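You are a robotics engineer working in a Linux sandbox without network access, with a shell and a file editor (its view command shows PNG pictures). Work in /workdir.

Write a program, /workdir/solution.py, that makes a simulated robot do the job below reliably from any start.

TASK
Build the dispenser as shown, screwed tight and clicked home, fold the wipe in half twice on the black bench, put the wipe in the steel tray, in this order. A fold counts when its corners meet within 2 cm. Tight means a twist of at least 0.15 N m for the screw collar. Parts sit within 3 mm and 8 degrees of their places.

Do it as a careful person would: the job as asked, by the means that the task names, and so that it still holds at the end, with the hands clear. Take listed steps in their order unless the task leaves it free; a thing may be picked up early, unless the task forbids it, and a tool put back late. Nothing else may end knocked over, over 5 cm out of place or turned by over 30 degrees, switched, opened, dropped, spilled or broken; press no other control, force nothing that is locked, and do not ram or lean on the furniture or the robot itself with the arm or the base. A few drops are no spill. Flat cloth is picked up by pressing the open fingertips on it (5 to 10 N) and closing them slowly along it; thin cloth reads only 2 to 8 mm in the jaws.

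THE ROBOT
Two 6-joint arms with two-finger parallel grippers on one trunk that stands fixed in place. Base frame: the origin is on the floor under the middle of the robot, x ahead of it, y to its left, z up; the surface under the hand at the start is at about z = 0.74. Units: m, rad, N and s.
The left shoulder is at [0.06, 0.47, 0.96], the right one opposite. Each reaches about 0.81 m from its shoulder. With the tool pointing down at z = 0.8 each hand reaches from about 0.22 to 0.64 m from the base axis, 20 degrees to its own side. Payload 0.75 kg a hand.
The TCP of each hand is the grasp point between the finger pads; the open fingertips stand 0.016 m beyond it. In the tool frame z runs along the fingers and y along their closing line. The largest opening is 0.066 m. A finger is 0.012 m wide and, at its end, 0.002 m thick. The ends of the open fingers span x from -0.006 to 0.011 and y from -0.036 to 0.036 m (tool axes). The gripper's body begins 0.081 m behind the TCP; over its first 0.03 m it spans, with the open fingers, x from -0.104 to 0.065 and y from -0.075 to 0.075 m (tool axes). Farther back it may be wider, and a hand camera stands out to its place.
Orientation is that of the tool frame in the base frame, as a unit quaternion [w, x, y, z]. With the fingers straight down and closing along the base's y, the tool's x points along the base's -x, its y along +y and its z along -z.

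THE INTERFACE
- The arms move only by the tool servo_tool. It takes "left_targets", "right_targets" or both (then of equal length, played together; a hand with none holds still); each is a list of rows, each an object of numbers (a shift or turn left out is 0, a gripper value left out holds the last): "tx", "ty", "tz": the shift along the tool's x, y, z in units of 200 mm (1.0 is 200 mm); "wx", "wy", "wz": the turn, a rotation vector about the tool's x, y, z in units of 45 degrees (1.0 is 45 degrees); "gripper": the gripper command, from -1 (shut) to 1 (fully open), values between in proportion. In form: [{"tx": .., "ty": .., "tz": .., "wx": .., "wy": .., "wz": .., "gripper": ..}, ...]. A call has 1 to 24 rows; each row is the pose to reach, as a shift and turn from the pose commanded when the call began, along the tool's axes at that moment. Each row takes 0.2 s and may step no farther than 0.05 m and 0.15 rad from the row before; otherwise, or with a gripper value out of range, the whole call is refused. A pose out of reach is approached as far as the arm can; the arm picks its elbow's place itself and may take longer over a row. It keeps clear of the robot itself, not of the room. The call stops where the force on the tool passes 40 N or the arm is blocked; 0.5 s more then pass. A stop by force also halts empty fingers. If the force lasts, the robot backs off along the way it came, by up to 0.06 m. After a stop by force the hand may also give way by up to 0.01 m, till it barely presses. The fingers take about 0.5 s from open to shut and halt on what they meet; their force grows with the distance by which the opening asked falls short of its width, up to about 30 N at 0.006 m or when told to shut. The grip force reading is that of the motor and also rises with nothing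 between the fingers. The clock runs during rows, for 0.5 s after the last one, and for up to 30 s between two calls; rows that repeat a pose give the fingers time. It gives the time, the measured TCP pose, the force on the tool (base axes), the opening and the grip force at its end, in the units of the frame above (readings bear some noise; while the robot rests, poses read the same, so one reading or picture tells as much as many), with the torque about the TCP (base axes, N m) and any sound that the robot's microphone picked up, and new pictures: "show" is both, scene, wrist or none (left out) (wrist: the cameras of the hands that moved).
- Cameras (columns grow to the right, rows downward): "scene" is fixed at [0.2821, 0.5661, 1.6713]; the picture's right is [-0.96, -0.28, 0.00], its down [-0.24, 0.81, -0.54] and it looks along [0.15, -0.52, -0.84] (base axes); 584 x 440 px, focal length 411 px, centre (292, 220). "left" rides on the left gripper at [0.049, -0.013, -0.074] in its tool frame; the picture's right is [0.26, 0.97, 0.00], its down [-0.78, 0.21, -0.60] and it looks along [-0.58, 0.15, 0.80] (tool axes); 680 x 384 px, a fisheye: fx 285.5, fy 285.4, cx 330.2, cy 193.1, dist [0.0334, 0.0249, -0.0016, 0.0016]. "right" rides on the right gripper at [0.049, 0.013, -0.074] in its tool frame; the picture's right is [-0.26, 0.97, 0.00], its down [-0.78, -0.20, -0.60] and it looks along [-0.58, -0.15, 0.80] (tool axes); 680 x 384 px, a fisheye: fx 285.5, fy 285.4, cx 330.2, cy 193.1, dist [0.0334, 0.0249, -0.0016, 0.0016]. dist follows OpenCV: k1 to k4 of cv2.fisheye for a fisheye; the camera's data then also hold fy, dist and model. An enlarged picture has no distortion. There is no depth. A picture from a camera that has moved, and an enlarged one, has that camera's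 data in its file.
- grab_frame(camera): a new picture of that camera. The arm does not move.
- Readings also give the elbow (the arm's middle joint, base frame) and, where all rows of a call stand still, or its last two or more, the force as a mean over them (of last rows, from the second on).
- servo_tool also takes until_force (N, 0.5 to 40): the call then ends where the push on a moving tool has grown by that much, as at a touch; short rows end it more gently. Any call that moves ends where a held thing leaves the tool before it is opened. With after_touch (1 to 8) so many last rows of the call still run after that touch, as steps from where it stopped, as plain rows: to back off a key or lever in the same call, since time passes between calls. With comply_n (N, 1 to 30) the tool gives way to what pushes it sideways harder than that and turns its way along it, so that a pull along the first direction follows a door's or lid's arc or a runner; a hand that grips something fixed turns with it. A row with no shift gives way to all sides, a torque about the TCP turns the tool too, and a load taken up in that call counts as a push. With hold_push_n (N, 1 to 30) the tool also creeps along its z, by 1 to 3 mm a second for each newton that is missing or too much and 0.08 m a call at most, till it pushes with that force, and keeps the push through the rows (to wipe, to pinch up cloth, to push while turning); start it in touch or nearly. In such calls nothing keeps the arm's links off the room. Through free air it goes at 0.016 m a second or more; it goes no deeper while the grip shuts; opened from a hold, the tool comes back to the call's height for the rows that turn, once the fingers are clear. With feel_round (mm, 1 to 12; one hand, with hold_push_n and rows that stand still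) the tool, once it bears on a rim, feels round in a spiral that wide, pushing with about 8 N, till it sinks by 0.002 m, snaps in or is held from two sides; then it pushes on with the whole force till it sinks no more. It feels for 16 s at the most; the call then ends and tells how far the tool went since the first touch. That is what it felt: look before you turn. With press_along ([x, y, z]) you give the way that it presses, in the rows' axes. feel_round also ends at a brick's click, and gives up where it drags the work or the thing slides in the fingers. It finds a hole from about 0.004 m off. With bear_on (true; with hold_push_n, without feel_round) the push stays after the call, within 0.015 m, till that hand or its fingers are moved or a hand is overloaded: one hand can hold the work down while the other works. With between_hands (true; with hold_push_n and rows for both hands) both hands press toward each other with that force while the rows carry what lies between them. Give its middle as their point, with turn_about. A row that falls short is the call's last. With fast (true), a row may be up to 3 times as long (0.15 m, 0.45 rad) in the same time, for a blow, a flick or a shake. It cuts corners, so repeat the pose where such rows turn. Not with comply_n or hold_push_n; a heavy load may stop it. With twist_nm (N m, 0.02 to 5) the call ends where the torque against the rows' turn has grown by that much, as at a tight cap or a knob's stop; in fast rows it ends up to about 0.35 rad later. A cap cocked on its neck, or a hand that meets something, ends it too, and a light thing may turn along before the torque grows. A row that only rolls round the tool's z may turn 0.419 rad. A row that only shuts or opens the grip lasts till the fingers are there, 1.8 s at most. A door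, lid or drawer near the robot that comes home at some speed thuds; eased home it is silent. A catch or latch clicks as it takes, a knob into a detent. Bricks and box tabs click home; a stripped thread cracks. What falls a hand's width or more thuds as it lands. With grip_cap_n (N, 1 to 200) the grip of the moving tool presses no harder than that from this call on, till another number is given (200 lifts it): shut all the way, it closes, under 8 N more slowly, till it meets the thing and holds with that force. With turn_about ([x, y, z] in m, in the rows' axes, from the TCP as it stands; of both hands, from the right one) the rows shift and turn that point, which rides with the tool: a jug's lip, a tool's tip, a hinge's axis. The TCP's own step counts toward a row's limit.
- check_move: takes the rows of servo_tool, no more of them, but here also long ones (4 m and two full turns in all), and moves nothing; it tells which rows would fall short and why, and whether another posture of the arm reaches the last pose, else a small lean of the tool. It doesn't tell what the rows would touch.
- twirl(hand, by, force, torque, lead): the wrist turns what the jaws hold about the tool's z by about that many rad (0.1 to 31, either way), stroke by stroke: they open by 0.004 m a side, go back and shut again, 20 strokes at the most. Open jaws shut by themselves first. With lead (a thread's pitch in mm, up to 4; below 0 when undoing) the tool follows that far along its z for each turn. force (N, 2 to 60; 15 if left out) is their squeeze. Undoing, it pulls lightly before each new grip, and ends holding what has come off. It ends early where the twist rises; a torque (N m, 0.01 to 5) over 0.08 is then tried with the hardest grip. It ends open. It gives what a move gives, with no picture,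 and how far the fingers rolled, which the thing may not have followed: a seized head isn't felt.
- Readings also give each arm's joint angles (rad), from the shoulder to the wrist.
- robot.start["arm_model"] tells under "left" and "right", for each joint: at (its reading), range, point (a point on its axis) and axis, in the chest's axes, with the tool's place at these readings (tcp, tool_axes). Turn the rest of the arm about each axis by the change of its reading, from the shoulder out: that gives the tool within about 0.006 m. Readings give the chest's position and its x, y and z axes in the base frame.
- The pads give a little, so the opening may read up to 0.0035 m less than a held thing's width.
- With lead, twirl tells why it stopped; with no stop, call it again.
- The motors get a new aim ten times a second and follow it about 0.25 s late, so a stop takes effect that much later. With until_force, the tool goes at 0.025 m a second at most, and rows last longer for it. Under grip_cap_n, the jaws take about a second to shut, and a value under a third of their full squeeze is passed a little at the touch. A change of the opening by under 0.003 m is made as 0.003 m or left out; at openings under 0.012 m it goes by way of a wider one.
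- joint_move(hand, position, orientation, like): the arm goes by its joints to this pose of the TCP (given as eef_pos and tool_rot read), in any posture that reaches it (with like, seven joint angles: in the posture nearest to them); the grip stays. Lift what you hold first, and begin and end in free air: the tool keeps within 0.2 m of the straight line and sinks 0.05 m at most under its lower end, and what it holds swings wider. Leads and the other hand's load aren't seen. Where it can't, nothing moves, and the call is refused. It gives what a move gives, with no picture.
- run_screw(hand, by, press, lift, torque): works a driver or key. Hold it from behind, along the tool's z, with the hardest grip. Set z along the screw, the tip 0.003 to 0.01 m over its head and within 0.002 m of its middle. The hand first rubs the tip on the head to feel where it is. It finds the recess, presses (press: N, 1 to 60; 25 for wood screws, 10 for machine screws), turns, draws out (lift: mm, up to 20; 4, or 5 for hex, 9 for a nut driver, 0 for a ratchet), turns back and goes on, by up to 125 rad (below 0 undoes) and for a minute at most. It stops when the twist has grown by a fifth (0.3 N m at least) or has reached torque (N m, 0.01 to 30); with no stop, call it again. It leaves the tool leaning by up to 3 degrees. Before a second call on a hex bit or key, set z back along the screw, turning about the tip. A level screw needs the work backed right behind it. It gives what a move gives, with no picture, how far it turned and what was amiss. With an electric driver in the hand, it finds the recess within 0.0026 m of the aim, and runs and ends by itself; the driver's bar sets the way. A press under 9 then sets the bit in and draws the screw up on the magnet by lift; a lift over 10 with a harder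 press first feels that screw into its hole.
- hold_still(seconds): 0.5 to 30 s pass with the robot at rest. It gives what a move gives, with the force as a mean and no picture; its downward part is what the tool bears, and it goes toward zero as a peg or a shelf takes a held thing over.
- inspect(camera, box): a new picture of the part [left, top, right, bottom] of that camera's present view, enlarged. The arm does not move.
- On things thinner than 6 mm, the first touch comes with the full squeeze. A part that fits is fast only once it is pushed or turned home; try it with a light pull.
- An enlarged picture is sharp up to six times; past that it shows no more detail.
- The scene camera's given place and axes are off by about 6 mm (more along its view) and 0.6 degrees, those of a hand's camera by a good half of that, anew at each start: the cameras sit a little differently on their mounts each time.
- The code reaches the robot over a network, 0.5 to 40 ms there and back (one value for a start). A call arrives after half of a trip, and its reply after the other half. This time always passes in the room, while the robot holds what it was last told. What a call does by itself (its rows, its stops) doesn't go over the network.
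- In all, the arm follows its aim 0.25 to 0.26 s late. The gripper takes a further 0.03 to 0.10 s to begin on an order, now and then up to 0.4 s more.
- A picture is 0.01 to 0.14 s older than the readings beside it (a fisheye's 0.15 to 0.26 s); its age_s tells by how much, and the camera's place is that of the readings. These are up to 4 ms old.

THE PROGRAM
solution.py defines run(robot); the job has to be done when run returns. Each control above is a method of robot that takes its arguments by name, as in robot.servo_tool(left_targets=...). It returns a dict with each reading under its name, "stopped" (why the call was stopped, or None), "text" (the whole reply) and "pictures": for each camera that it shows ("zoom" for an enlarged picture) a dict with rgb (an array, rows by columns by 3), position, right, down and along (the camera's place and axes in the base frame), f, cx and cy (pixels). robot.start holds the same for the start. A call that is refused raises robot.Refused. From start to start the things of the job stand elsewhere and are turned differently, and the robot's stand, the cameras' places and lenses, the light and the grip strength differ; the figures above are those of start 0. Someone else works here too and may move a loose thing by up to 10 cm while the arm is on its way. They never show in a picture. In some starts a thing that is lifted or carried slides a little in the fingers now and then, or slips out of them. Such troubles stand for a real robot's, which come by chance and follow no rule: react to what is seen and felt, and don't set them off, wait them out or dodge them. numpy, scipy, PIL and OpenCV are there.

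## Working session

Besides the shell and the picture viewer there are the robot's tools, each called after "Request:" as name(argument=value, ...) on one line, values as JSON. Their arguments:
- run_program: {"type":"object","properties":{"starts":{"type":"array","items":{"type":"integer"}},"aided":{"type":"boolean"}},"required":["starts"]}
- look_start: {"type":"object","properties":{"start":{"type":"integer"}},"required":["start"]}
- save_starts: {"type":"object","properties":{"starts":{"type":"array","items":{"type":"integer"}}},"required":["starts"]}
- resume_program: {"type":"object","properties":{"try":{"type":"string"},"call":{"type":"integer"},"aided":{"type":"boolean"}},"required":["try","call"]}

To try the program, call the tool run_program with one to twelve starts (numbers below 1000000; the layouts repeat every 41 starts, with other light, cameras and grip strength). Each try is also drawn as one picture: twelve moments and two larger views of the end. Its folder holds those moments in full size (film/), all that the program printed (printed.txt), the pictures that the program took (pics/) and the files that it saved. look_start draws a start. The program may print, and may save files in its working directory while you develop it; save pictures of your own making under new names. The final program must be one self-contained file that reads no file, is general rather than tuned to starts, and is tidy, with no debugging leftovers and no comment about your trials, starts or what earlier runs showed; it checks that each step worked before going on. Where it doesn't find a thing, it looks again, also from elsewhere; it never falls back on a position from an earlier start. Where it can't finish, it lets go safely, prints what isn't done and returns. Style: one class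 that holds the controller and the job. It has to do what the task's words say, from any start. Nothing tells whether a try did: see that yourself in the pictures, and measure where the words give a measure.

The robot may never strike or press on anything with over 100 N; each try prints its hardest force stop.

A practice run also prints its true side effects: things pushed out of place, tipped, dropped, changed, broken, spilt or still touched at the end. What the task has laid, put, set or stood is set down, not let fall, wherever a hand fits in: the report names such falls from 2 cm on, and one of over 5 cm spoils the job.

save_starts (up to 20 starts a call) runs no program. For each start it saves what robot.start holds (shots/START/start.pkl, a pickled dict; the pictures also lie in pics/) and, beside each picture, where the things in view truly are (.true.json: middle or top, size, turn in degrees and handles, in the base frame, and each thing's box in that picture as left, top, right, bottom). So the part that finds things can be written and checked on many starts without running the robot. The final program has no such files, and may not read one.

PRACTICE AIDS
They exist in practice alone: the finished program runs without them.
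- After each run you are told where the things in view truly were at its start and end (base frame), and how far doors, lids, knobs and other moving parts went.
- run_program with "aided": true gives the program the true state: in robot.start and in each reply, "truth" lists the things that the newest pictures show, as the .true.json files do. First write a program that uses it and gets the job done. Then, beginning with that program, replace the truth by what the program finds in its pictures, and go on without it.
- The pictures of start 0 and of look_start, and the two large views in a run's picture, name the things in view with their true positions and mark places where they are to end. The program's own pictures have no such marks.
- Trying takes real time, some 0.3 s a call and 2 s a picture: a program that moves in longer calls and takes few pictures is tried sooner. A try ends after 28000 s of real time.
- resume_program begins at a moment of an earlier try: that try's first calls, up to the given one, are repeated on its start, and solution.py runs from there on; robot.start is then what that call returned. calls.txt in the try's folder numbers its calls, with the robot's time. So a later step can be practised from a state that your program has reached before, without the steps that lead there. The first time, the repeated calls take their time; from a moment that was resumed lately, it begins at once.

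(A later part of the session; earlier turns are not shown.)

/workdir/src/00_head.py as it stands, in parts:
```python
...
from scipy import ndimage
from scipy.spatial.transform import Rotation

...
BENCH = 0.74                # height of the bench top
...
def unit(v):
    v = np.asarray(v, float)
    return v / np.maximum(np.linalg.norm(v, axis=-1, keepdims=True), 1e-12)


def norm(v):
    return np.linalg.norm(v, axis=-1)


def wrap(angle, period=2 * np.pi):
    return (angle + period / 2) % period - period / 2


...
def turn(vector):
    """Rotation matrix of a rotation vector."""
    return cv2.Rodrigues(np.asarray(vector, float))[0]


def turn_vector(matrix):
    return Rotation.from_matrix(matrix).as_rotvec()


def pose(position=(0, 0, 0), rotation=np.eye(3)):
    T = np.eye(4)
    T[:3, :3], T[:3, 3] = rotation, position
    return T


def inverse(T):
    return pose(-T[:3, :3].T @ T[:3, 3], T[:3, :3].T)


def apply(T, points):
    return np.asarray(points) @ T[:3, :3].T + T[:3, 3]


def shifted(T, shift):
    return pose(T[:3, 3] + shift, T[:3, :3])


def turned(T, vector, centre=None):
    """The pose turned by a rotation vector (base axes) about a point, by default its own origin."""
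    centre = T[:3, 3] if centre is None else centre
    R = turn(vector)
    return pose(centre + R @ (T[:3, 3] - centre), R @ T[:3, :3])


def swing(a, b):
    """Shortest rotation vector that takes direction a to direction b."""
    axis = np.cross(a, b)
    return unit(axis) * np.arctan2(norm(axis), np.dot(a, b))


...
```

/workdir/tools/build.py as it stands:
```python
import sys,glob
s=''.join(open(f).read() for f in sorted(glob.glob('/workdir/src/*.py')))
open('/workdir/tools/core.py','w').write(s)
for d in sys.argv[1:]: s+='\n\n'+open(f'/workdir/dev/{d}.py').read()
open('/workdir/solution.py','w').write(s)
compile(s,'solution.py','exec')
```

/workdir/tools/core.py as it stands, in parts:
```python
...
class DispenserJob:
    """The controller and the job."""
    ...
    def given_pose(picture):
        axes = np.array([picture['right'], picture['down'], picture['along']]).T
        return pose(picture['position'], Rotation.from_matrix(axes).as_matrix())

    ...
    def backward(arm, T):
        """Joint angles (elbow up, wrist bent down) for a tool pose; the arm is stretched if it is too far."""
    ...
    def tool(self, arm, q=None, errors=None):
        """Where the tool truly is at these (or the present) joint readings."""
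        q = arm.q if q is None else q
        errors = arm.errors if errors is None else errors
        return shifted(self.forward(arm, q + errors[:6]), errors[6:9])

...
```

View /workdir/tmp/a.png

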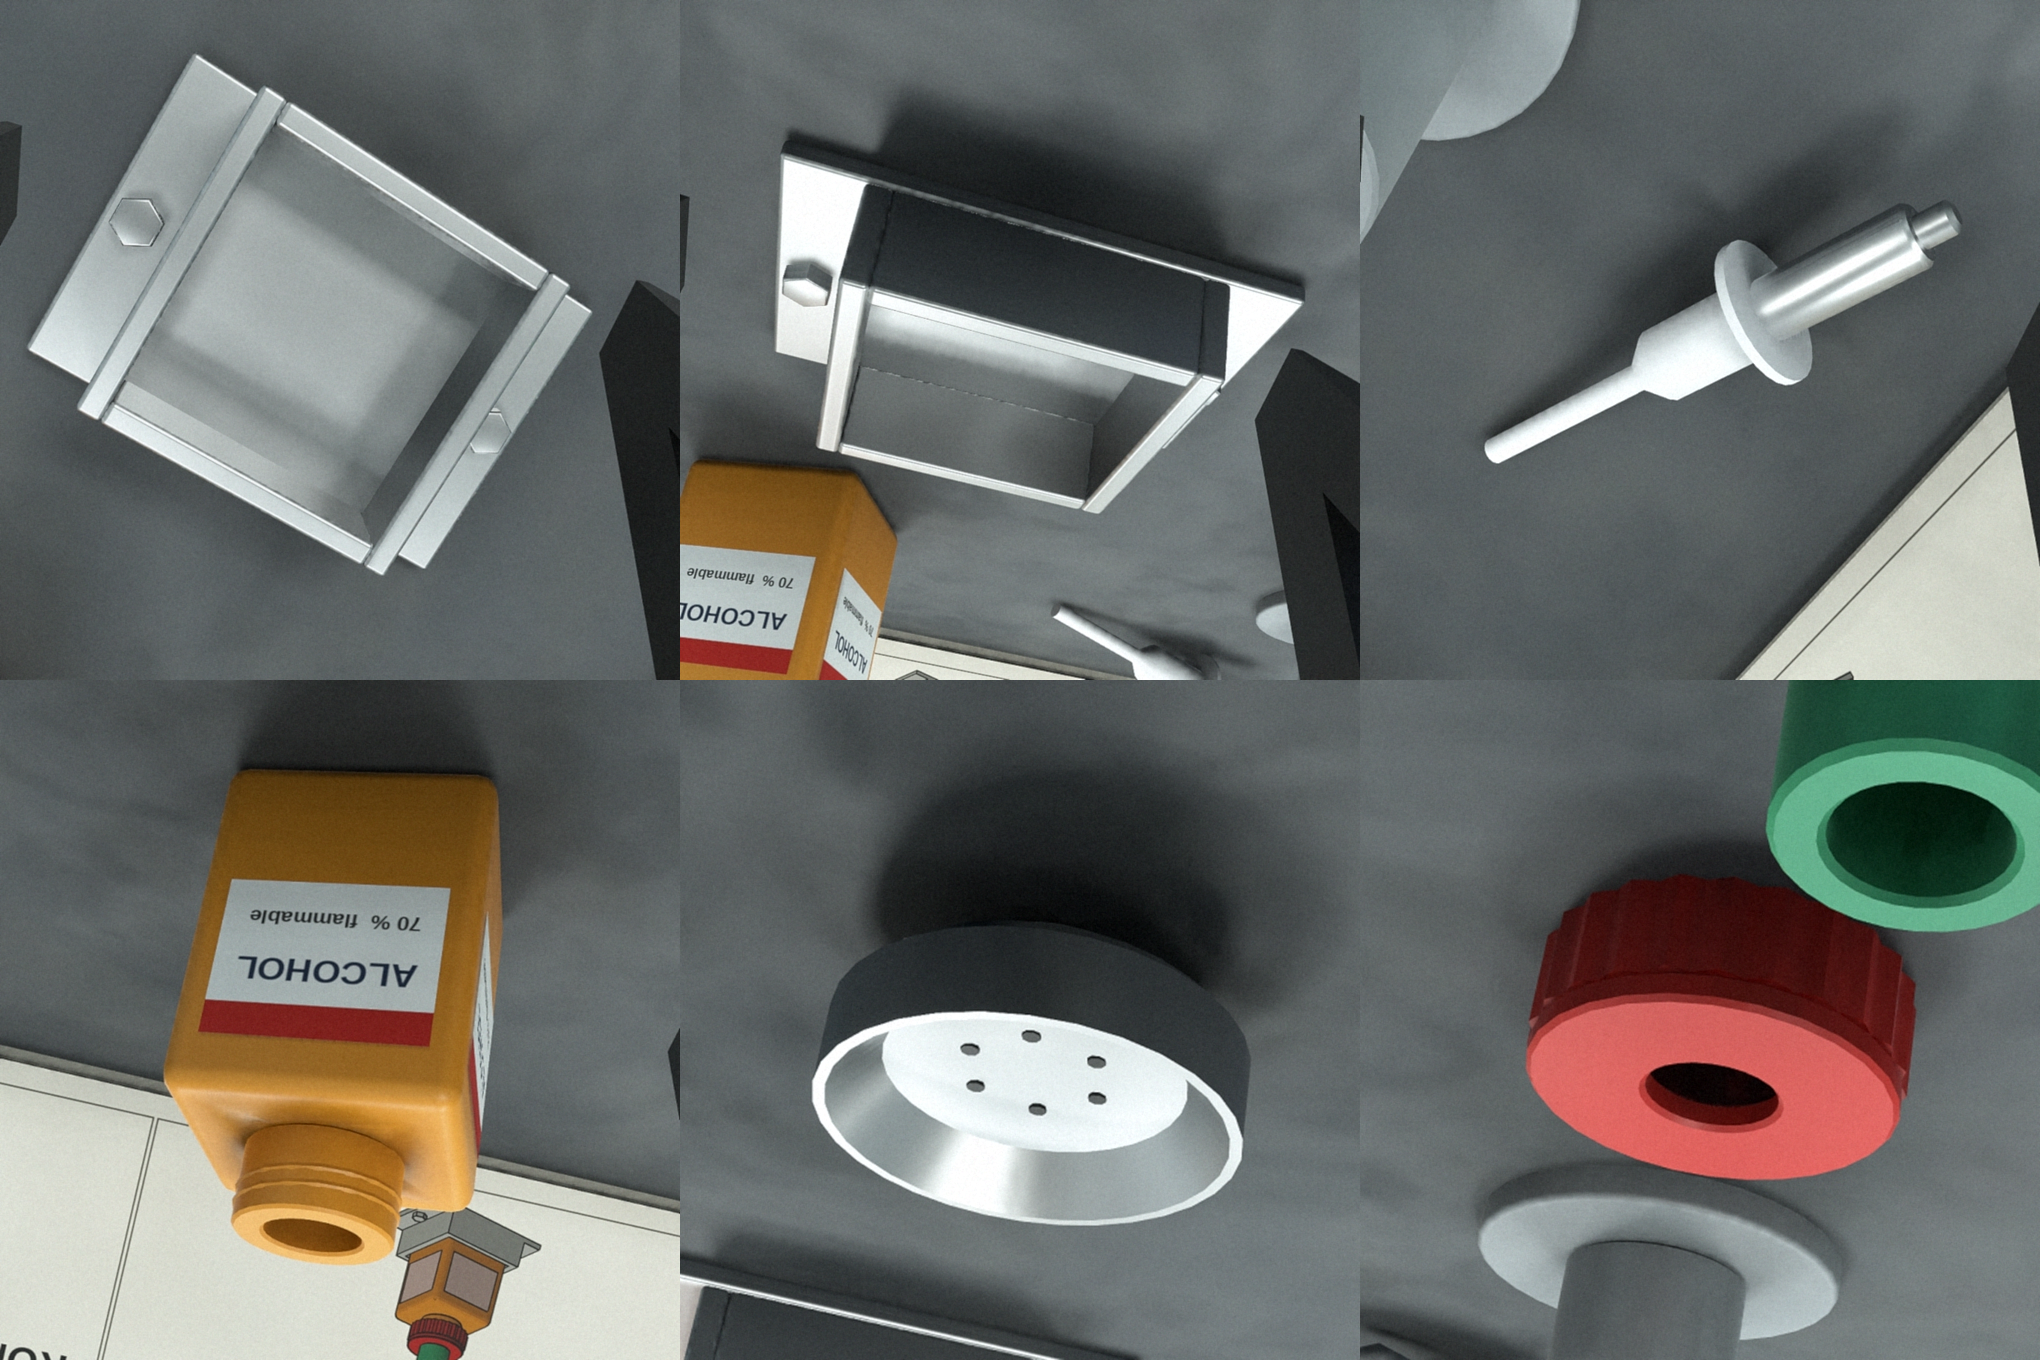

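```bash
cd /workdir; cat > src/05_shapes.py <<'EOF'


def ring(z, radius, half=(0, 0), centre=(0, 0), count=48):
    """A circle at height z, or a rectangle with corners of that radius; given in mm."""
    angles = (np.arange(count) + 0.5) * 2 * np.pi / count
    spokes = np.c_[np.cos(angles), np.sin(angles)]
    return np.c_[spokes * radius + np.sign(spokes) * half + centre, np.full(count, z)] / 1000


def lathe(*profile, half=(0, 0)):
    """Vertices of a convex body from (z, radius) pairs in mm."""
    return np.vstack([ring(z, radius, half) for z, radius in profile])


def block(xs, ys, zs):
    return np.array([[x, y, z] for x in xs for y in ys for z in zs]) / 1000


def faces(vertices):
    return np.unique(ConvexHull(vertices).equations.round(6), axis=0)


def shape(bodies, lines=(), sunk=(), mouth=None, middle=0.0, hue=None):
    """Convex bodies, the edges drawn on them, and edges seen only through a round mouth (z, radius)."""
    corners = np.vstack(bodies)
    return Record(bodies=bodies, faces=[faces(body) for body in bodies], lines=list(lines), sunk=list(sunk),
                  mouth=mouth, middle=Z * middle, hue=hue, size=norm(corners - Z * middle).max())


def pierces(planes, points, eye, skin=0.00015, behind=0.0):
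    """Which lines of sight, from the eye to the points and so far behind them, pass through a convex body."""
    way = eye - points
    height = points @ planes[:, :3].T + planes[:, 3] + skin
    slope = way @ planes[:, :3].T
    cut = -height / np.where(np.abs(slope) < 1e-12, 1e-12, slope)
    enter = np.maximum(np.where(slope <= -1e-12, cut, -np.inf).max(1), -behind / norm(way))
    leave = np.minimum(np.where(slope > -1e-12, cut, np.inf).min(1), 1.0)
    return enter < leave


def resample(loop, spacing):
    """Evenly spaced points and tangents along a closed polygon."""
    steps = np.roll(loop, -1, axis=0) - loop
    ends = np.cumsum(norm(steps))
    count = max(8, int(ends[-1] / spacing))
    along = (np.arange(count) + 0.5) * ends[-1] / count
    i = np.searchsorted(ends, along)
    tangents = unit(steps[i])
    return loop[i] + steps[i] - tangents * (ends[i] - along)[:, None], tangents
EOF
cat > src/30_vision.py <<'EOF'

    # ------------------------------------------------------------------ cameras

    def make_view(self, arm, picture):
        """A hand camera's picture with the readings that belong to it."""
        q = self.backward(arm, self.given_pose(picture) @ inverse(arm.mount))
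        return Record(arm=arm, q=q, width=arm.width, rgb=picture['rgb'], dist=picture.get('dist'),
                      focal=np.array([picture['f'], picture.get('fy', picture['f'])]),
                      centre=np.array([picture['cx'], picture['cy']]) - 0.5, pose=self.camera(arm, q))

    def camera(self, arm, q=None, errors=None):
        """Where the hand's camera truly is."""
        errors = arm.errors if errors is None else errors
        return self.tool(arm, q, errors) @ turned(shifted(arm.mount, errors[9:12]), errors[12:15])

    @staticmethod
    def project(view, points):
        p = apply(inverse(view.pose), points)
        if view.dist is None:
            return p[..., :2] / np.maximum(p[..., 2:], 1e-6) * view.focal + view.centre
        angle = np.arctan2(norm(p[..., :2]), p[..., 2])
        bent = angle * np.polyval([*view.dist[::-1], 1.0], angle ** 2)
        return unit(p[..., :2]) * bent[..., None] * view.focal + view.centre

    @staticmethod
    def rays(view, pixels):
        """Directions (base axes) in which these pixels look."""
        p = (np.asarray(pixels, float) - view.centre) / view.focal
        if view.dist is None:
            angle = np.arctan(norm(p))
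        else:
            table = np.linspace(0, 1.5, 600)
            angle = np.interp(norm(p), table * np.polyval([*view.dist[::-1], 1.0], table ** 2), table)
        local = np.concatenate([unit(p) * np.sin(angle)[..., None], np.cos(angle)[..., None]], axis=-1)
        return local @ view.pose[:3, :3].T

    def on_plane(self, view, pixels, height):
        rays, eye = self.rays(view, pixels), view.pose[:3, 3]
        return eye + rays * ((height - eye[2]) / np.minimum(rays[..., 2:], -0.02))

    def in_sight(self, view, points, margin=3):
        """Which points lie in the picture and not behind the hand's own fingers."""
        pixels = self.project(view, points)
        rows, columns = view.rgb.shape[:2]
        seen = np.all((pixels > margin) & (pixels < np.array([columns, rows]) - 1 - margin), axis=-1)
        seen &= unit(points - view.pose[:3, 3]) @ view.pose[:3, 2] > np.cos(1.08)
        to_tool = inverse(self.tool(view.arm, view.q))
        local, eye = apply(to_tool, points), apply(to_tool, view.pose[:3, 3])
        for side in (1, -1):
            for planes in FINGER_FACES:
                mirror, gap = np.array([1, side, 1]), Y * view.width / 2
                seen &= ~pierces(planes, local * mirror - gap, eye * mirror - gap, skin=-0.001)
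        return seen

    @staticmethod
    def tint(rgb, hue):
        """How strongly (0 to 1) pixels have a hue, given as (degrees, tolerance)."""
        hsv = cv2.cvtColor(np.asarray(rgb, np.float32), cv2.COLOR_RGB2HSV)
        near = np.clip(2 - np.abs(wrap(hsv[..., 0] - hue[0], 360)) / hue[1] * 1.5, 0, 1)
        return near * hsv[..., 1] * hsv[..., 2] / (hsv[..., 2] + 15)

    # ------------------------------------------------------------------ fitting shapes to pictures

    def edges(self, view, form, T, others=(), count=130):
        """Visible edge points of a shape, their tangents (both in its frame), and which of them outline it."""
        eye = apply(inverse(T), view.pose[:3, 3])
        axes = turn(swing(Z, unit(form.middle - eye)))
        spacing = 2 * np.pi * form.size / count
        pieces = []
        for body in form.bodies:
            flat = (body - eye) @ axes
            hull = cv2.convexHull((flat[:, :2] / flat[:, 2:] * 1000).astype(np.float32), returnPoints=False)[:, 0]
            pieces.append(resample(body[hull], spacing))
        pieces += [resample(line, spacing) for line in form.lines + form.sunk]
        source = np.concatenate([np.full(len(points), i) for i, (points, _) in enumerate(pieces)])
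        points, tangents = (np.vstack(each) for each in zip(*pieces))
        seen, outline = np.ones(len(points), bool), source < len(form.bodies)
        for i, planes in enumerate(form.faces):
            seen &= ~pierces(planes, points, eye)
            outline &= (source == i) | ~pierces(planes, points, eye, skin=-0.0003, behind=1.0)
        if form.sunk:
            height, radius = form.mouth
            through = points + (eye - points) * ((height - points[:, 2]) / (eye[2] - points[:, 2]))[:, None]
            sunk = source >= len(form.bodies) + len(form.lines)
            seen[sunk] = (norm(through[sunk, :2]) < radius) & (eye[2] > height)
        placed = apply(T, points)
        seen &= self.in_sight(view, placed)
        for other, place in others:
            local = inverse(place)
            for planes in other.faces:
                seen &= ~pierces(planes, apply(local, placed), apply(local, view.pose[:3, 3]))
        return Record(points=points[seen], tangents=tangents[seen], outline=outline[seen], source=source[seen])

    def edge_pixels(self, view, edges, T):
        """Where edge points fall in the picture, and their normals, which point outward on the outline."""
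        pixels = self.project(view, apply(T, edges.points))
        along = unit(self.project(view, apply(T, edges.points + edges.tangents * 1e-4)) - pixels)
        return pixels, np.c_[along[:, 1], -along[:, 0]]

    def search(self, view, form, guesses, reach, others=()):
        """Slide each guessed pose over the picture, by up to reach; give the one that meets the edges best."""
        eye = view.pose[:3, 3]
        scale = view.focal[0] / norm(apply(guesses[0], form.middle) - eye)
        shrink = min(1.0, 1 / (scale * max(0.0005, reach / 30)))
        small = cv2.resize(view.rgb, None, fx=shrink, fy=shrink, interpolation=cv2.INTER_AREA).astype(np.float32)
        small = cv2.GaussianBlur(small, (0, 0), 0.7)
        span = int(np.ceil(reach * scale * shrink))
        fields = self.edge_directions(small)
        if form.hue:
            tint = self.tint(small, form.hue)
            slope = np.dstack([cv2.Sobel(tint, -1, 1, 0), cv2.Sobel(tint, -1, 0, 1)]) / 8
            fields = np.dstack([fields, -slope / (norm(slope)[..., None] + 0.04)])
        fields = np.pad(fields, ((span + 1, span + 1), (span + 1, span + 1), (0, 0)))
        best = (-np.inf, guesses[0])
        for T in guesses:
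            edges = self.edges(view, form, T, others, count=80)
            if len(edges.points) < 12:
                continue
            pixels, normals = self.edge_pixels(view, edges, T)
            weights = np.c_[normals[:, 0] ** 2 - normals[:, 1] ** 2, 2 * normals[:, 0] * normals[:, 1]]
            if form.hue:
                weights = np.c_[weights * ~edges.outline[:, None], 2 * normals * edges.outline[:, None]]
            total = np.zeros((2 * span + 1, 2 * span + 1), np.float32)
            for (u, v), weight in zip(np.round((pixels + 0.5) * shrink + 0.5).astype(int), weights.astype(np.float32)):
                total += fields[v:v + 2 * span + 1, u:u + 2 * span + 1] @ weight
            score = total.max() / (len(pixels) + 10)
            if score > best[0]:
                v, u = np.unravel_index(total.argmax(), total.shape)
                middle = apply(T, form.middle)
                ray = self.rays(view, self.project(view, middle) + (np.array([u, v]) - span) / shrink)
                best = (score, shifted(T, eye + ray * norm(middle - eye) - middle))
        return best[1]

    @staticmethod
    def edge_directions(image, contrast=3.0):
        """Edge strength (0 to 1) times the cosine and sine of twice the edge normal's angle."""
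        gx, gy = cv2.Sobel(image, -1, 1, 0) / 8, cv2.Sobel(image, -1, 0, 1) / 8
        field = np.dstack([(gx * gx - gy * gy).mean(2), (2 * gx * gy).mean(2)])
        return field / (norm(field)[..., None] + contrast ** 2)

    def find_edges(self, view, form, edges, pixels, normals, window):
        """For each edge point: how far along its normal (pixels) the picture shows an edge, and how clearly."""
        if not hasattr(view, 'smooth'):
            view.smooth = cv2.GaussianBlur(view.rgb.astype(np.float32), (0, 0), 1.0 if view.dist is None else 0.6)
        offsets = np.arange(-np.ceil(window) - 1.5, np.ceil(window) + 1.6, 0.5)
        colours = 0
        for aside in (-1.5, 0, 1.5):
            grid = (pixels + aside * normals[:, ::-1] * [1, -1])[:, None] + offsets[:, None] * normals[:, None]
            colours += cv2.remap(view.smooth, grid.astype(np.float32), None, cv2.INTER_LINEAR,
                                 borderMode=cv2.BORDER_REPLICATE) / 3
        slope = norm(colours[:, 2:] - colours[:, :-2]) / np.sqrt(3)
        clear = slope / (slope + 3.0)
        if form.hue:
            tint = self.tint(colours, form.hue)
            fall = ndimage.maximum_filter1d(np.maximum(tint[:, :-2] - tint[:, 2:], 0), 3, axis=1)
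            clear = np.where(edges.outline[:, None], fall / (fall + 0.04), clear)
        before, here, after = slope[:, :-2], slope[:, 1:-1], slope[:, 2:]
        clear = clear[:, 1:-1] * ((here >= before) & (here > after))
        offsets = offsets[2:-2]
        pick = np.arange(len(pixels)), (clear * np.exp(-0.5 * (offsets / window) ** 2)).argmax(1)
        curve = np.minimum(before[pick] - 2 * here[pick] + after[pick], -1e-6)
        return offsets[pick[1]] + 0.5 * np.clip((before[pick] - after[pick]) / (2 * curve), -0.5, 0.5), clear[pick]

    def fit(self, views, form, guess, spread, start=None, axes=np.eye(3), others=()):
        """Refine a pose on the edges in the views.

        spread holds the guess's standard deviations along and about the given axes. The result tells which
        share of the shape's visible edges the pictures bear out.
        """
        T = guess if start is None else start
        both = np.kron(np.eye(2), axes)
        prior = both @ np.diag(1 / np.square(spread)) @ both.T
        for slack in (0.002, 0.0015, 0.001, 0.0007, 0.0005, 0.0004):
            middle = apply(T, form.middle)
            effects, misses, clears, windows = [], [], [], []
            for view in views:
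                edges = self.edges(view, form, T, others)
                if len(edges.points) < 12:
                    continue
                pixels, normals = self.edge_pixels(view, edges, T)
                window = max(1.5, slack * view.focal[0] / norm(middle - view.pose[:3, 3]))
                miss, clear = self.find_edges(view, form, edges, pixels, normals, window)
                points = apply(T, edges.points)
                pull = np.array([((self.project(view, points + axis * 1e-4) - pixels) * normals).sum(1) * 1e4
                                 for axis in (X, Y, Z)]).T
                effects.append(np.c_[pull, np.cross(points - middle, pull)])
                misses.append(miss), clears.append(clear), windows.append(np.full(len(miss), window))
            if not effects:
                return Record(pose=T, support=0.0, count=0)
            effect, miss, clear, window = map(np.concatenate, (effects, misses, clears, windows))
            drift = np.r_[middle - apply(guess, form.middle), turn_vector(T[:3, :3] @ guess[:3, :3].T)]
            step = np.zeros(6)
            for softness in (1.0, 0.5, 0.3, 0.2):
                weight = 0.3 * clear ** 2 / (1 + ((miss - effect @ step) / np.maximum(window * softness, 0.5)) ** 2) ** 2
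                step = np.linalg.solve(effect.T @ (effect * weight[:, None]) + prior,
                                       effect.T @ (weight * miss) - prior @ drift)
            T = shifted(turned(T, step[3:], middle), step[:3])
        borne = (clear > 0.3) & (np.abs(miss - effect @ step) < np.maximum(0.8, window * 0.6))
        return Record(pose=T, support=borne.mean(), count=len(miss))
EOF
sed -i 's/^from scipy.spatial.transform/from scipy.spatial import ConvexHull\nfrom scipy.spatial.transform/' src/00_head.py
cat > src/06_parts.py <<'EOF'


FINGER_FACES = [faces(np.vstack([block((-6, 6), (0, 2), (16,)), block((-16, 16), (0, 22), (-50,))]))]
EOF
python3 tools/build.py
cat > tools/off.py <<'EOF'
import sys,pickle,json,time; sys.path.insert(0,'/workdir/tools')
import core
from core import *
np.set_printoptions(precision=4,suppress=True,linewidth=200)
def job(path):
    st=pickle.load(open(path,'rb'));return DispenserJob(Record(start=st))
def draw(j,view,items,scale=1,im=None,others=()):
    if im is None: im=cv2.resize(view.rgb[...,::-1],None,fx=scale,fy=scale,interpolation=cv2.INTER_AREA if scale<1 else cv2.INTER_CUBIC).copy()
    for form,T in items:
        e=j.edges(view,form,T,others)
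        if not len(e.points):continue
        px,n=j.edge_pixels(view,e,T)
        for p,o in zip(px,e.outline): cv2.circle(im,tuple(np.round(((p+.5)*scale-.5)*16).astype(int).tolist()),14,(0,255,255) if o else (255,0,255),-1,cv2.LINE_AA,4)
    return im
def grid(ims,cols,out):
    ims=list(ims);h=max(i.shape[0] for i in ims);w=max(i.shape[1] for i in ims)
    ims=[np.pad(i,((0,h-i.shape[0]),(0,w-i.shape[1]),(0,0))) for i in ims]
    while len(ims)%cols:ims.append(ims[0]*0)
    cv2.imwrite(out,np.vstack([np.hstack(ims[i:i+cols]) for i in range(0,len(ims),cols)]))
EOF
cat > tools/models.py <<'EOF'
from off import *
def label(w,a,b,c,h):
    o=[]
    for k in range(4):
        R=turn(Z*k*np.pi/2)
        o+= [np.array([[h,-w,a],[h,w,a],[h,w,b],[h,-w,b]])/1000@R.T,np.array([[h,-w,b],[h,w,b],[h,w,c],[h,-w,c]])/1000@R.T]
    return o
M={
'dispenser bottle':([22,4,68,14,14.3,86,8.5,20,33,54,59],lambda a,r,h,rn,rt,H,rh,w,l0,l1,l2:shape([lathe((0,r-2),(2,r),(h-2,r),(h,r-1.5),half=(a,a)),lathe((h,rn),(H-1,rt),(H,rt-1))],[ring(H,rh)]+label(w,l0,l1,l2,a+r+0.1),middle=0.043,hue=(34,14))),
'dispenser pump':([3,70,29,22,8,14.5,2.5,6.5,36,3.5,43],lambda rt,L,c0,c1,rb,rf,t,rs,S,rn,N:shape([lathe((-L,rt),(-c0,rt)),lathe((-c0,rt),(-c1,rb),(0,rb)),lathe((0,rf),(t,rf)),lathe((t,rs),(S-1,rs),(S,rs-1)),lathe((S,rn),(N-0.8,rn),(N,rn-0.8))],middle=-0.0135)),
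'pump stand':([28,4,13.5,79,9],lambda rb,hb,r,h,rh:shape([lathe((0,rb),(hb-1,rb),(hb,rb-1)),lathe((hb,r),(h-.5,r),(h,r-.5))],[ring(h-.2,r-.2),ring(h,rh)],middle=0.04)),
'screw collar':([20.2,19.7,14,19,7.5,6.8],lambda rr,r,h,rt,rh,ri:shape([lathe((0,rr),(h-3,rr),(h-0.7,r),(h,rt))],[ring(h,rt),ring(h,rh)],middle=0.007,hue=(0,16))),
'travel lock sleeve':([11,25,10.3,7.8,0.5],lambda r,h,rt,rh,b:shape([lathe((0,r-b),(b,r),(h-r+rt,r),(h,rt))],[ring(h,rt),ring(h,rh)],middle=0.0125,hue=(152,25))),
'dust cover':([27,15,2,27],lambda r,h,e,rb:shape([lathe((0,rb),(h-e,r),(h-e*.3,r-e*.3),(h,r-e))],middle=0.0075,hue=(214,20))),
'pump dish':([23.5,20,22.5,9,17,12,8,1],lambda r,h,ri,z0,rf,zf,rp,rs:shape([lathe((0,7),(z0,r),(h,r))],[ring(h,r),ring(h,ri)],[ring(zf,rf)],mouth=(h/1000,ri/1000-.0005),middle=0.015)),
'nest':([31,45,3,31,27,25],lambda a,b,t,o,i,h:shape([block((-a,a),(-b,b),(0,t)),block((-o,o),(-o,o),(t,h))],[ring(h,0,(o,o),count=4),ring(h,0,(i,i),count=4)],middle=0.015)),
}
EOF
cat > tmp/f1.py <<'EOF'
import sys;sys.path.insert(0,'tools')
from models import *
j=job('shots/0/start.pkl');L=j.left
L.errors[:]=np.array([0,1,-1,4,-6,-28,-2,3,2,3,3,-4,0,-2,0])*1e-3
S=[s for s in pickle.load(open('runs/005_start0/shots.pkl','rb'))]
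T={t['name']:t for t in json.load(open('shots/0/pics/000_scene.true.json'))['things']};T['nest']=dict(centre=[0.46,0.25,0.75],yaw=0)
ims=[];out=[]
for s in S:
    n=s['name']
    if n=='fingers':continue
    v=j.make_view(L,s['pic']);form=M[n][1](*M[n][0]);t=T[n]
    G=pose([*t['centre'][:2],BENCH],turn(Z*np.radians(t['yaw'])));gs=[G]
    if 'er pump' in n:
        gs=[]
        for a in np.radians(np.arange(40,80,4)):
            R=turn(Z*a)@turn(Y*np.radians(81));gs.append(pose(t['centre']-R@form.middle,R))
    t0=time.time();st=j.search(v,form,gs,0.015);t1=time.time()
    G=shifted(st,Z*(gs[0][2,3]-st[2,3]))
    f=j.fit([v],form,G,[.02,.02,.001,.01,.01,.2],start=st)
    print(n,np.round(apply(f.pose,form.middle)*1000,1),np.round(f.pose[:3,2],3),'%.2f %d  %.2fs %.2fs'%(f.support,f.count,t1-t0,time.time()-t1))
    ims.append(draw(j,v,[(form,f.pose)],0.6));out.append(f.pose)
pickle.dump(out,open('tmp/poses.pkl','wb'))
grid([ims[i] for i in(0,2,3,4,7,10,13,15,20,25,32,33)],4,'tmp/a.png')
EOF
python3 tmp/f1.py
```

```text
dispenser bottle [590.9 213.7 784.2] [-0.015 -0.004  1.   ] 0.69 262  0.02s 0.04s
dispenser bottle [592.  213.  784.4] [-0.007  0.015  1.   ] 0.65 264  0.01s 0.03s
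dispenser bottle [590.7 213.6 783.9] [-0.011  0.004  1.   ] 0.54 340  0.01s 0.03s
dispenser pump [661.8 364.1 751.9] [0.371 0.915 0.157] 0.44 132  0.02s 0.02s
dispenser pump [663.  362.8 751.6] [0.369 0.917 0.153] 0.53 132  0.02s 0.02s
dispenser pump [663.2 364.7 751.8] [0.362 0.919 0.158] 0.63 131  0.02s 0.02s
pump stand [585.4 394.8 781.8] [-0.004  0.     1.   ] 0.57 220  0.01s 0.02s
pump stand [584.8 393.6 781.4] [ 0.005 -0.004  1.   ] 0.56 219  0.01s 0.02s
pump stand [587.1 394.4 781.4] [0.005 0.005 1.   ] 0.57 219  0.01s 0.02s
pump stand [585.  394.6 781.6] [-0.008 -0.006  1.   ] 0.54 221  0.01s 0.02s
screw collar [502.8 383.7 754. ] [-0.014 -0.003  1.   ] 0.87 307  0.01s 0.02s
screw collar [505.  380.2 753.8] [-0.008 -0.019  1.   ] 0.72 307  0.01s 0.02s
screw collar [505.9 386.6 753.7] [0.001 0.017 1.   ] 0.71 307  0.01s 0.03s
screw collar [499.8 383.8 751.9] [-0.008 -0.     1.   ] 0.85 307  0.01s 0.02s
screw collar [506.  384.4 753. ] [-0.001 -0.001  1.   ] 0.64 307  0.01s 0.02s
travel lock sleeve [439.1 384.6 756.2] [-0.015 -0.003  1.   ] 0.79 290  0.01s 0.03s
travel lock sleeve [439.6 382.4 756.7] [-0.001 -0.014  1.   ] 0.78 290  0.00s 0.02s
travel lock sleeve [441.1 386.  756.5] [-0.008  0.012  1.   ] 0.76 290  0.00s 0.03s
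travel lock sleeve [437.6 384.8 755.1] [-0.009 -0.001  1.   ] 0.75 292  0.01s 0.03s
travel lock sleeve [440.3 384.4 757.2] [-0.004 -0.005  1.   ] 0.80 290  0.00s 0.03s
dust cover [356.  382.9 748.6] [0.008 0.003 1.   ] 1.00 145  0.01s 0.02s
dust cover [354.9 381.6 748.7] [-0.    0.01  1.  ] 0.94 145  0.01s 0.02s
dust cover [357.  382.3 748.9] [ 0.003 -0.007  1.   ] 0.97 145  0.01s 0.02s
dust cover [355.9 382.7 749.2] [-0.002 -0.001  1.   ] 1.00 144  0.01s 0.02s
pump dish [323.4 249.1 756.2] [0.005 0.004 1.   ] 0.63 480  0.01s 0.03s
pump dish [322.3 248.1 756. ] [0.001 0.006 1.   ] 0.62 480  0.01s 0.03s
pump dish [324.3 248.2 756.8] [-0.003  0.003  1.   ] 0.53 480  0.01s 0.03s
pump dish [322.8 248.6 756.6] [-0.003  0.002  1.   ] 0.66 438  0.01s 0.03s
pump dish [323.  249.1 756.4] [-0.005 -0.008  1.   ] 0.67 480  0.01s 0.03s
nest [463.8 249.7 757.7] [-0.004  0.003  1.   ] 0.75 361  0.01s 0.02s
nest [464.4 246.8 757.7] [0.003 0.004 1.   ] 0.89 309  0.01s 0.03s
nest [465.9 250.7 758. ] [-0.003  0.004  1.   ] 0.82 337  0.01s 0.02s
nest [462.6 249.  756.7] [-0.011  0.006  1.   ] 0.68 348  0.01s 0.02s
nest [465.2 248.9 757.9] [-0.004 -0.001  1.   ] 0.85 317  0.01s 0.02s
```

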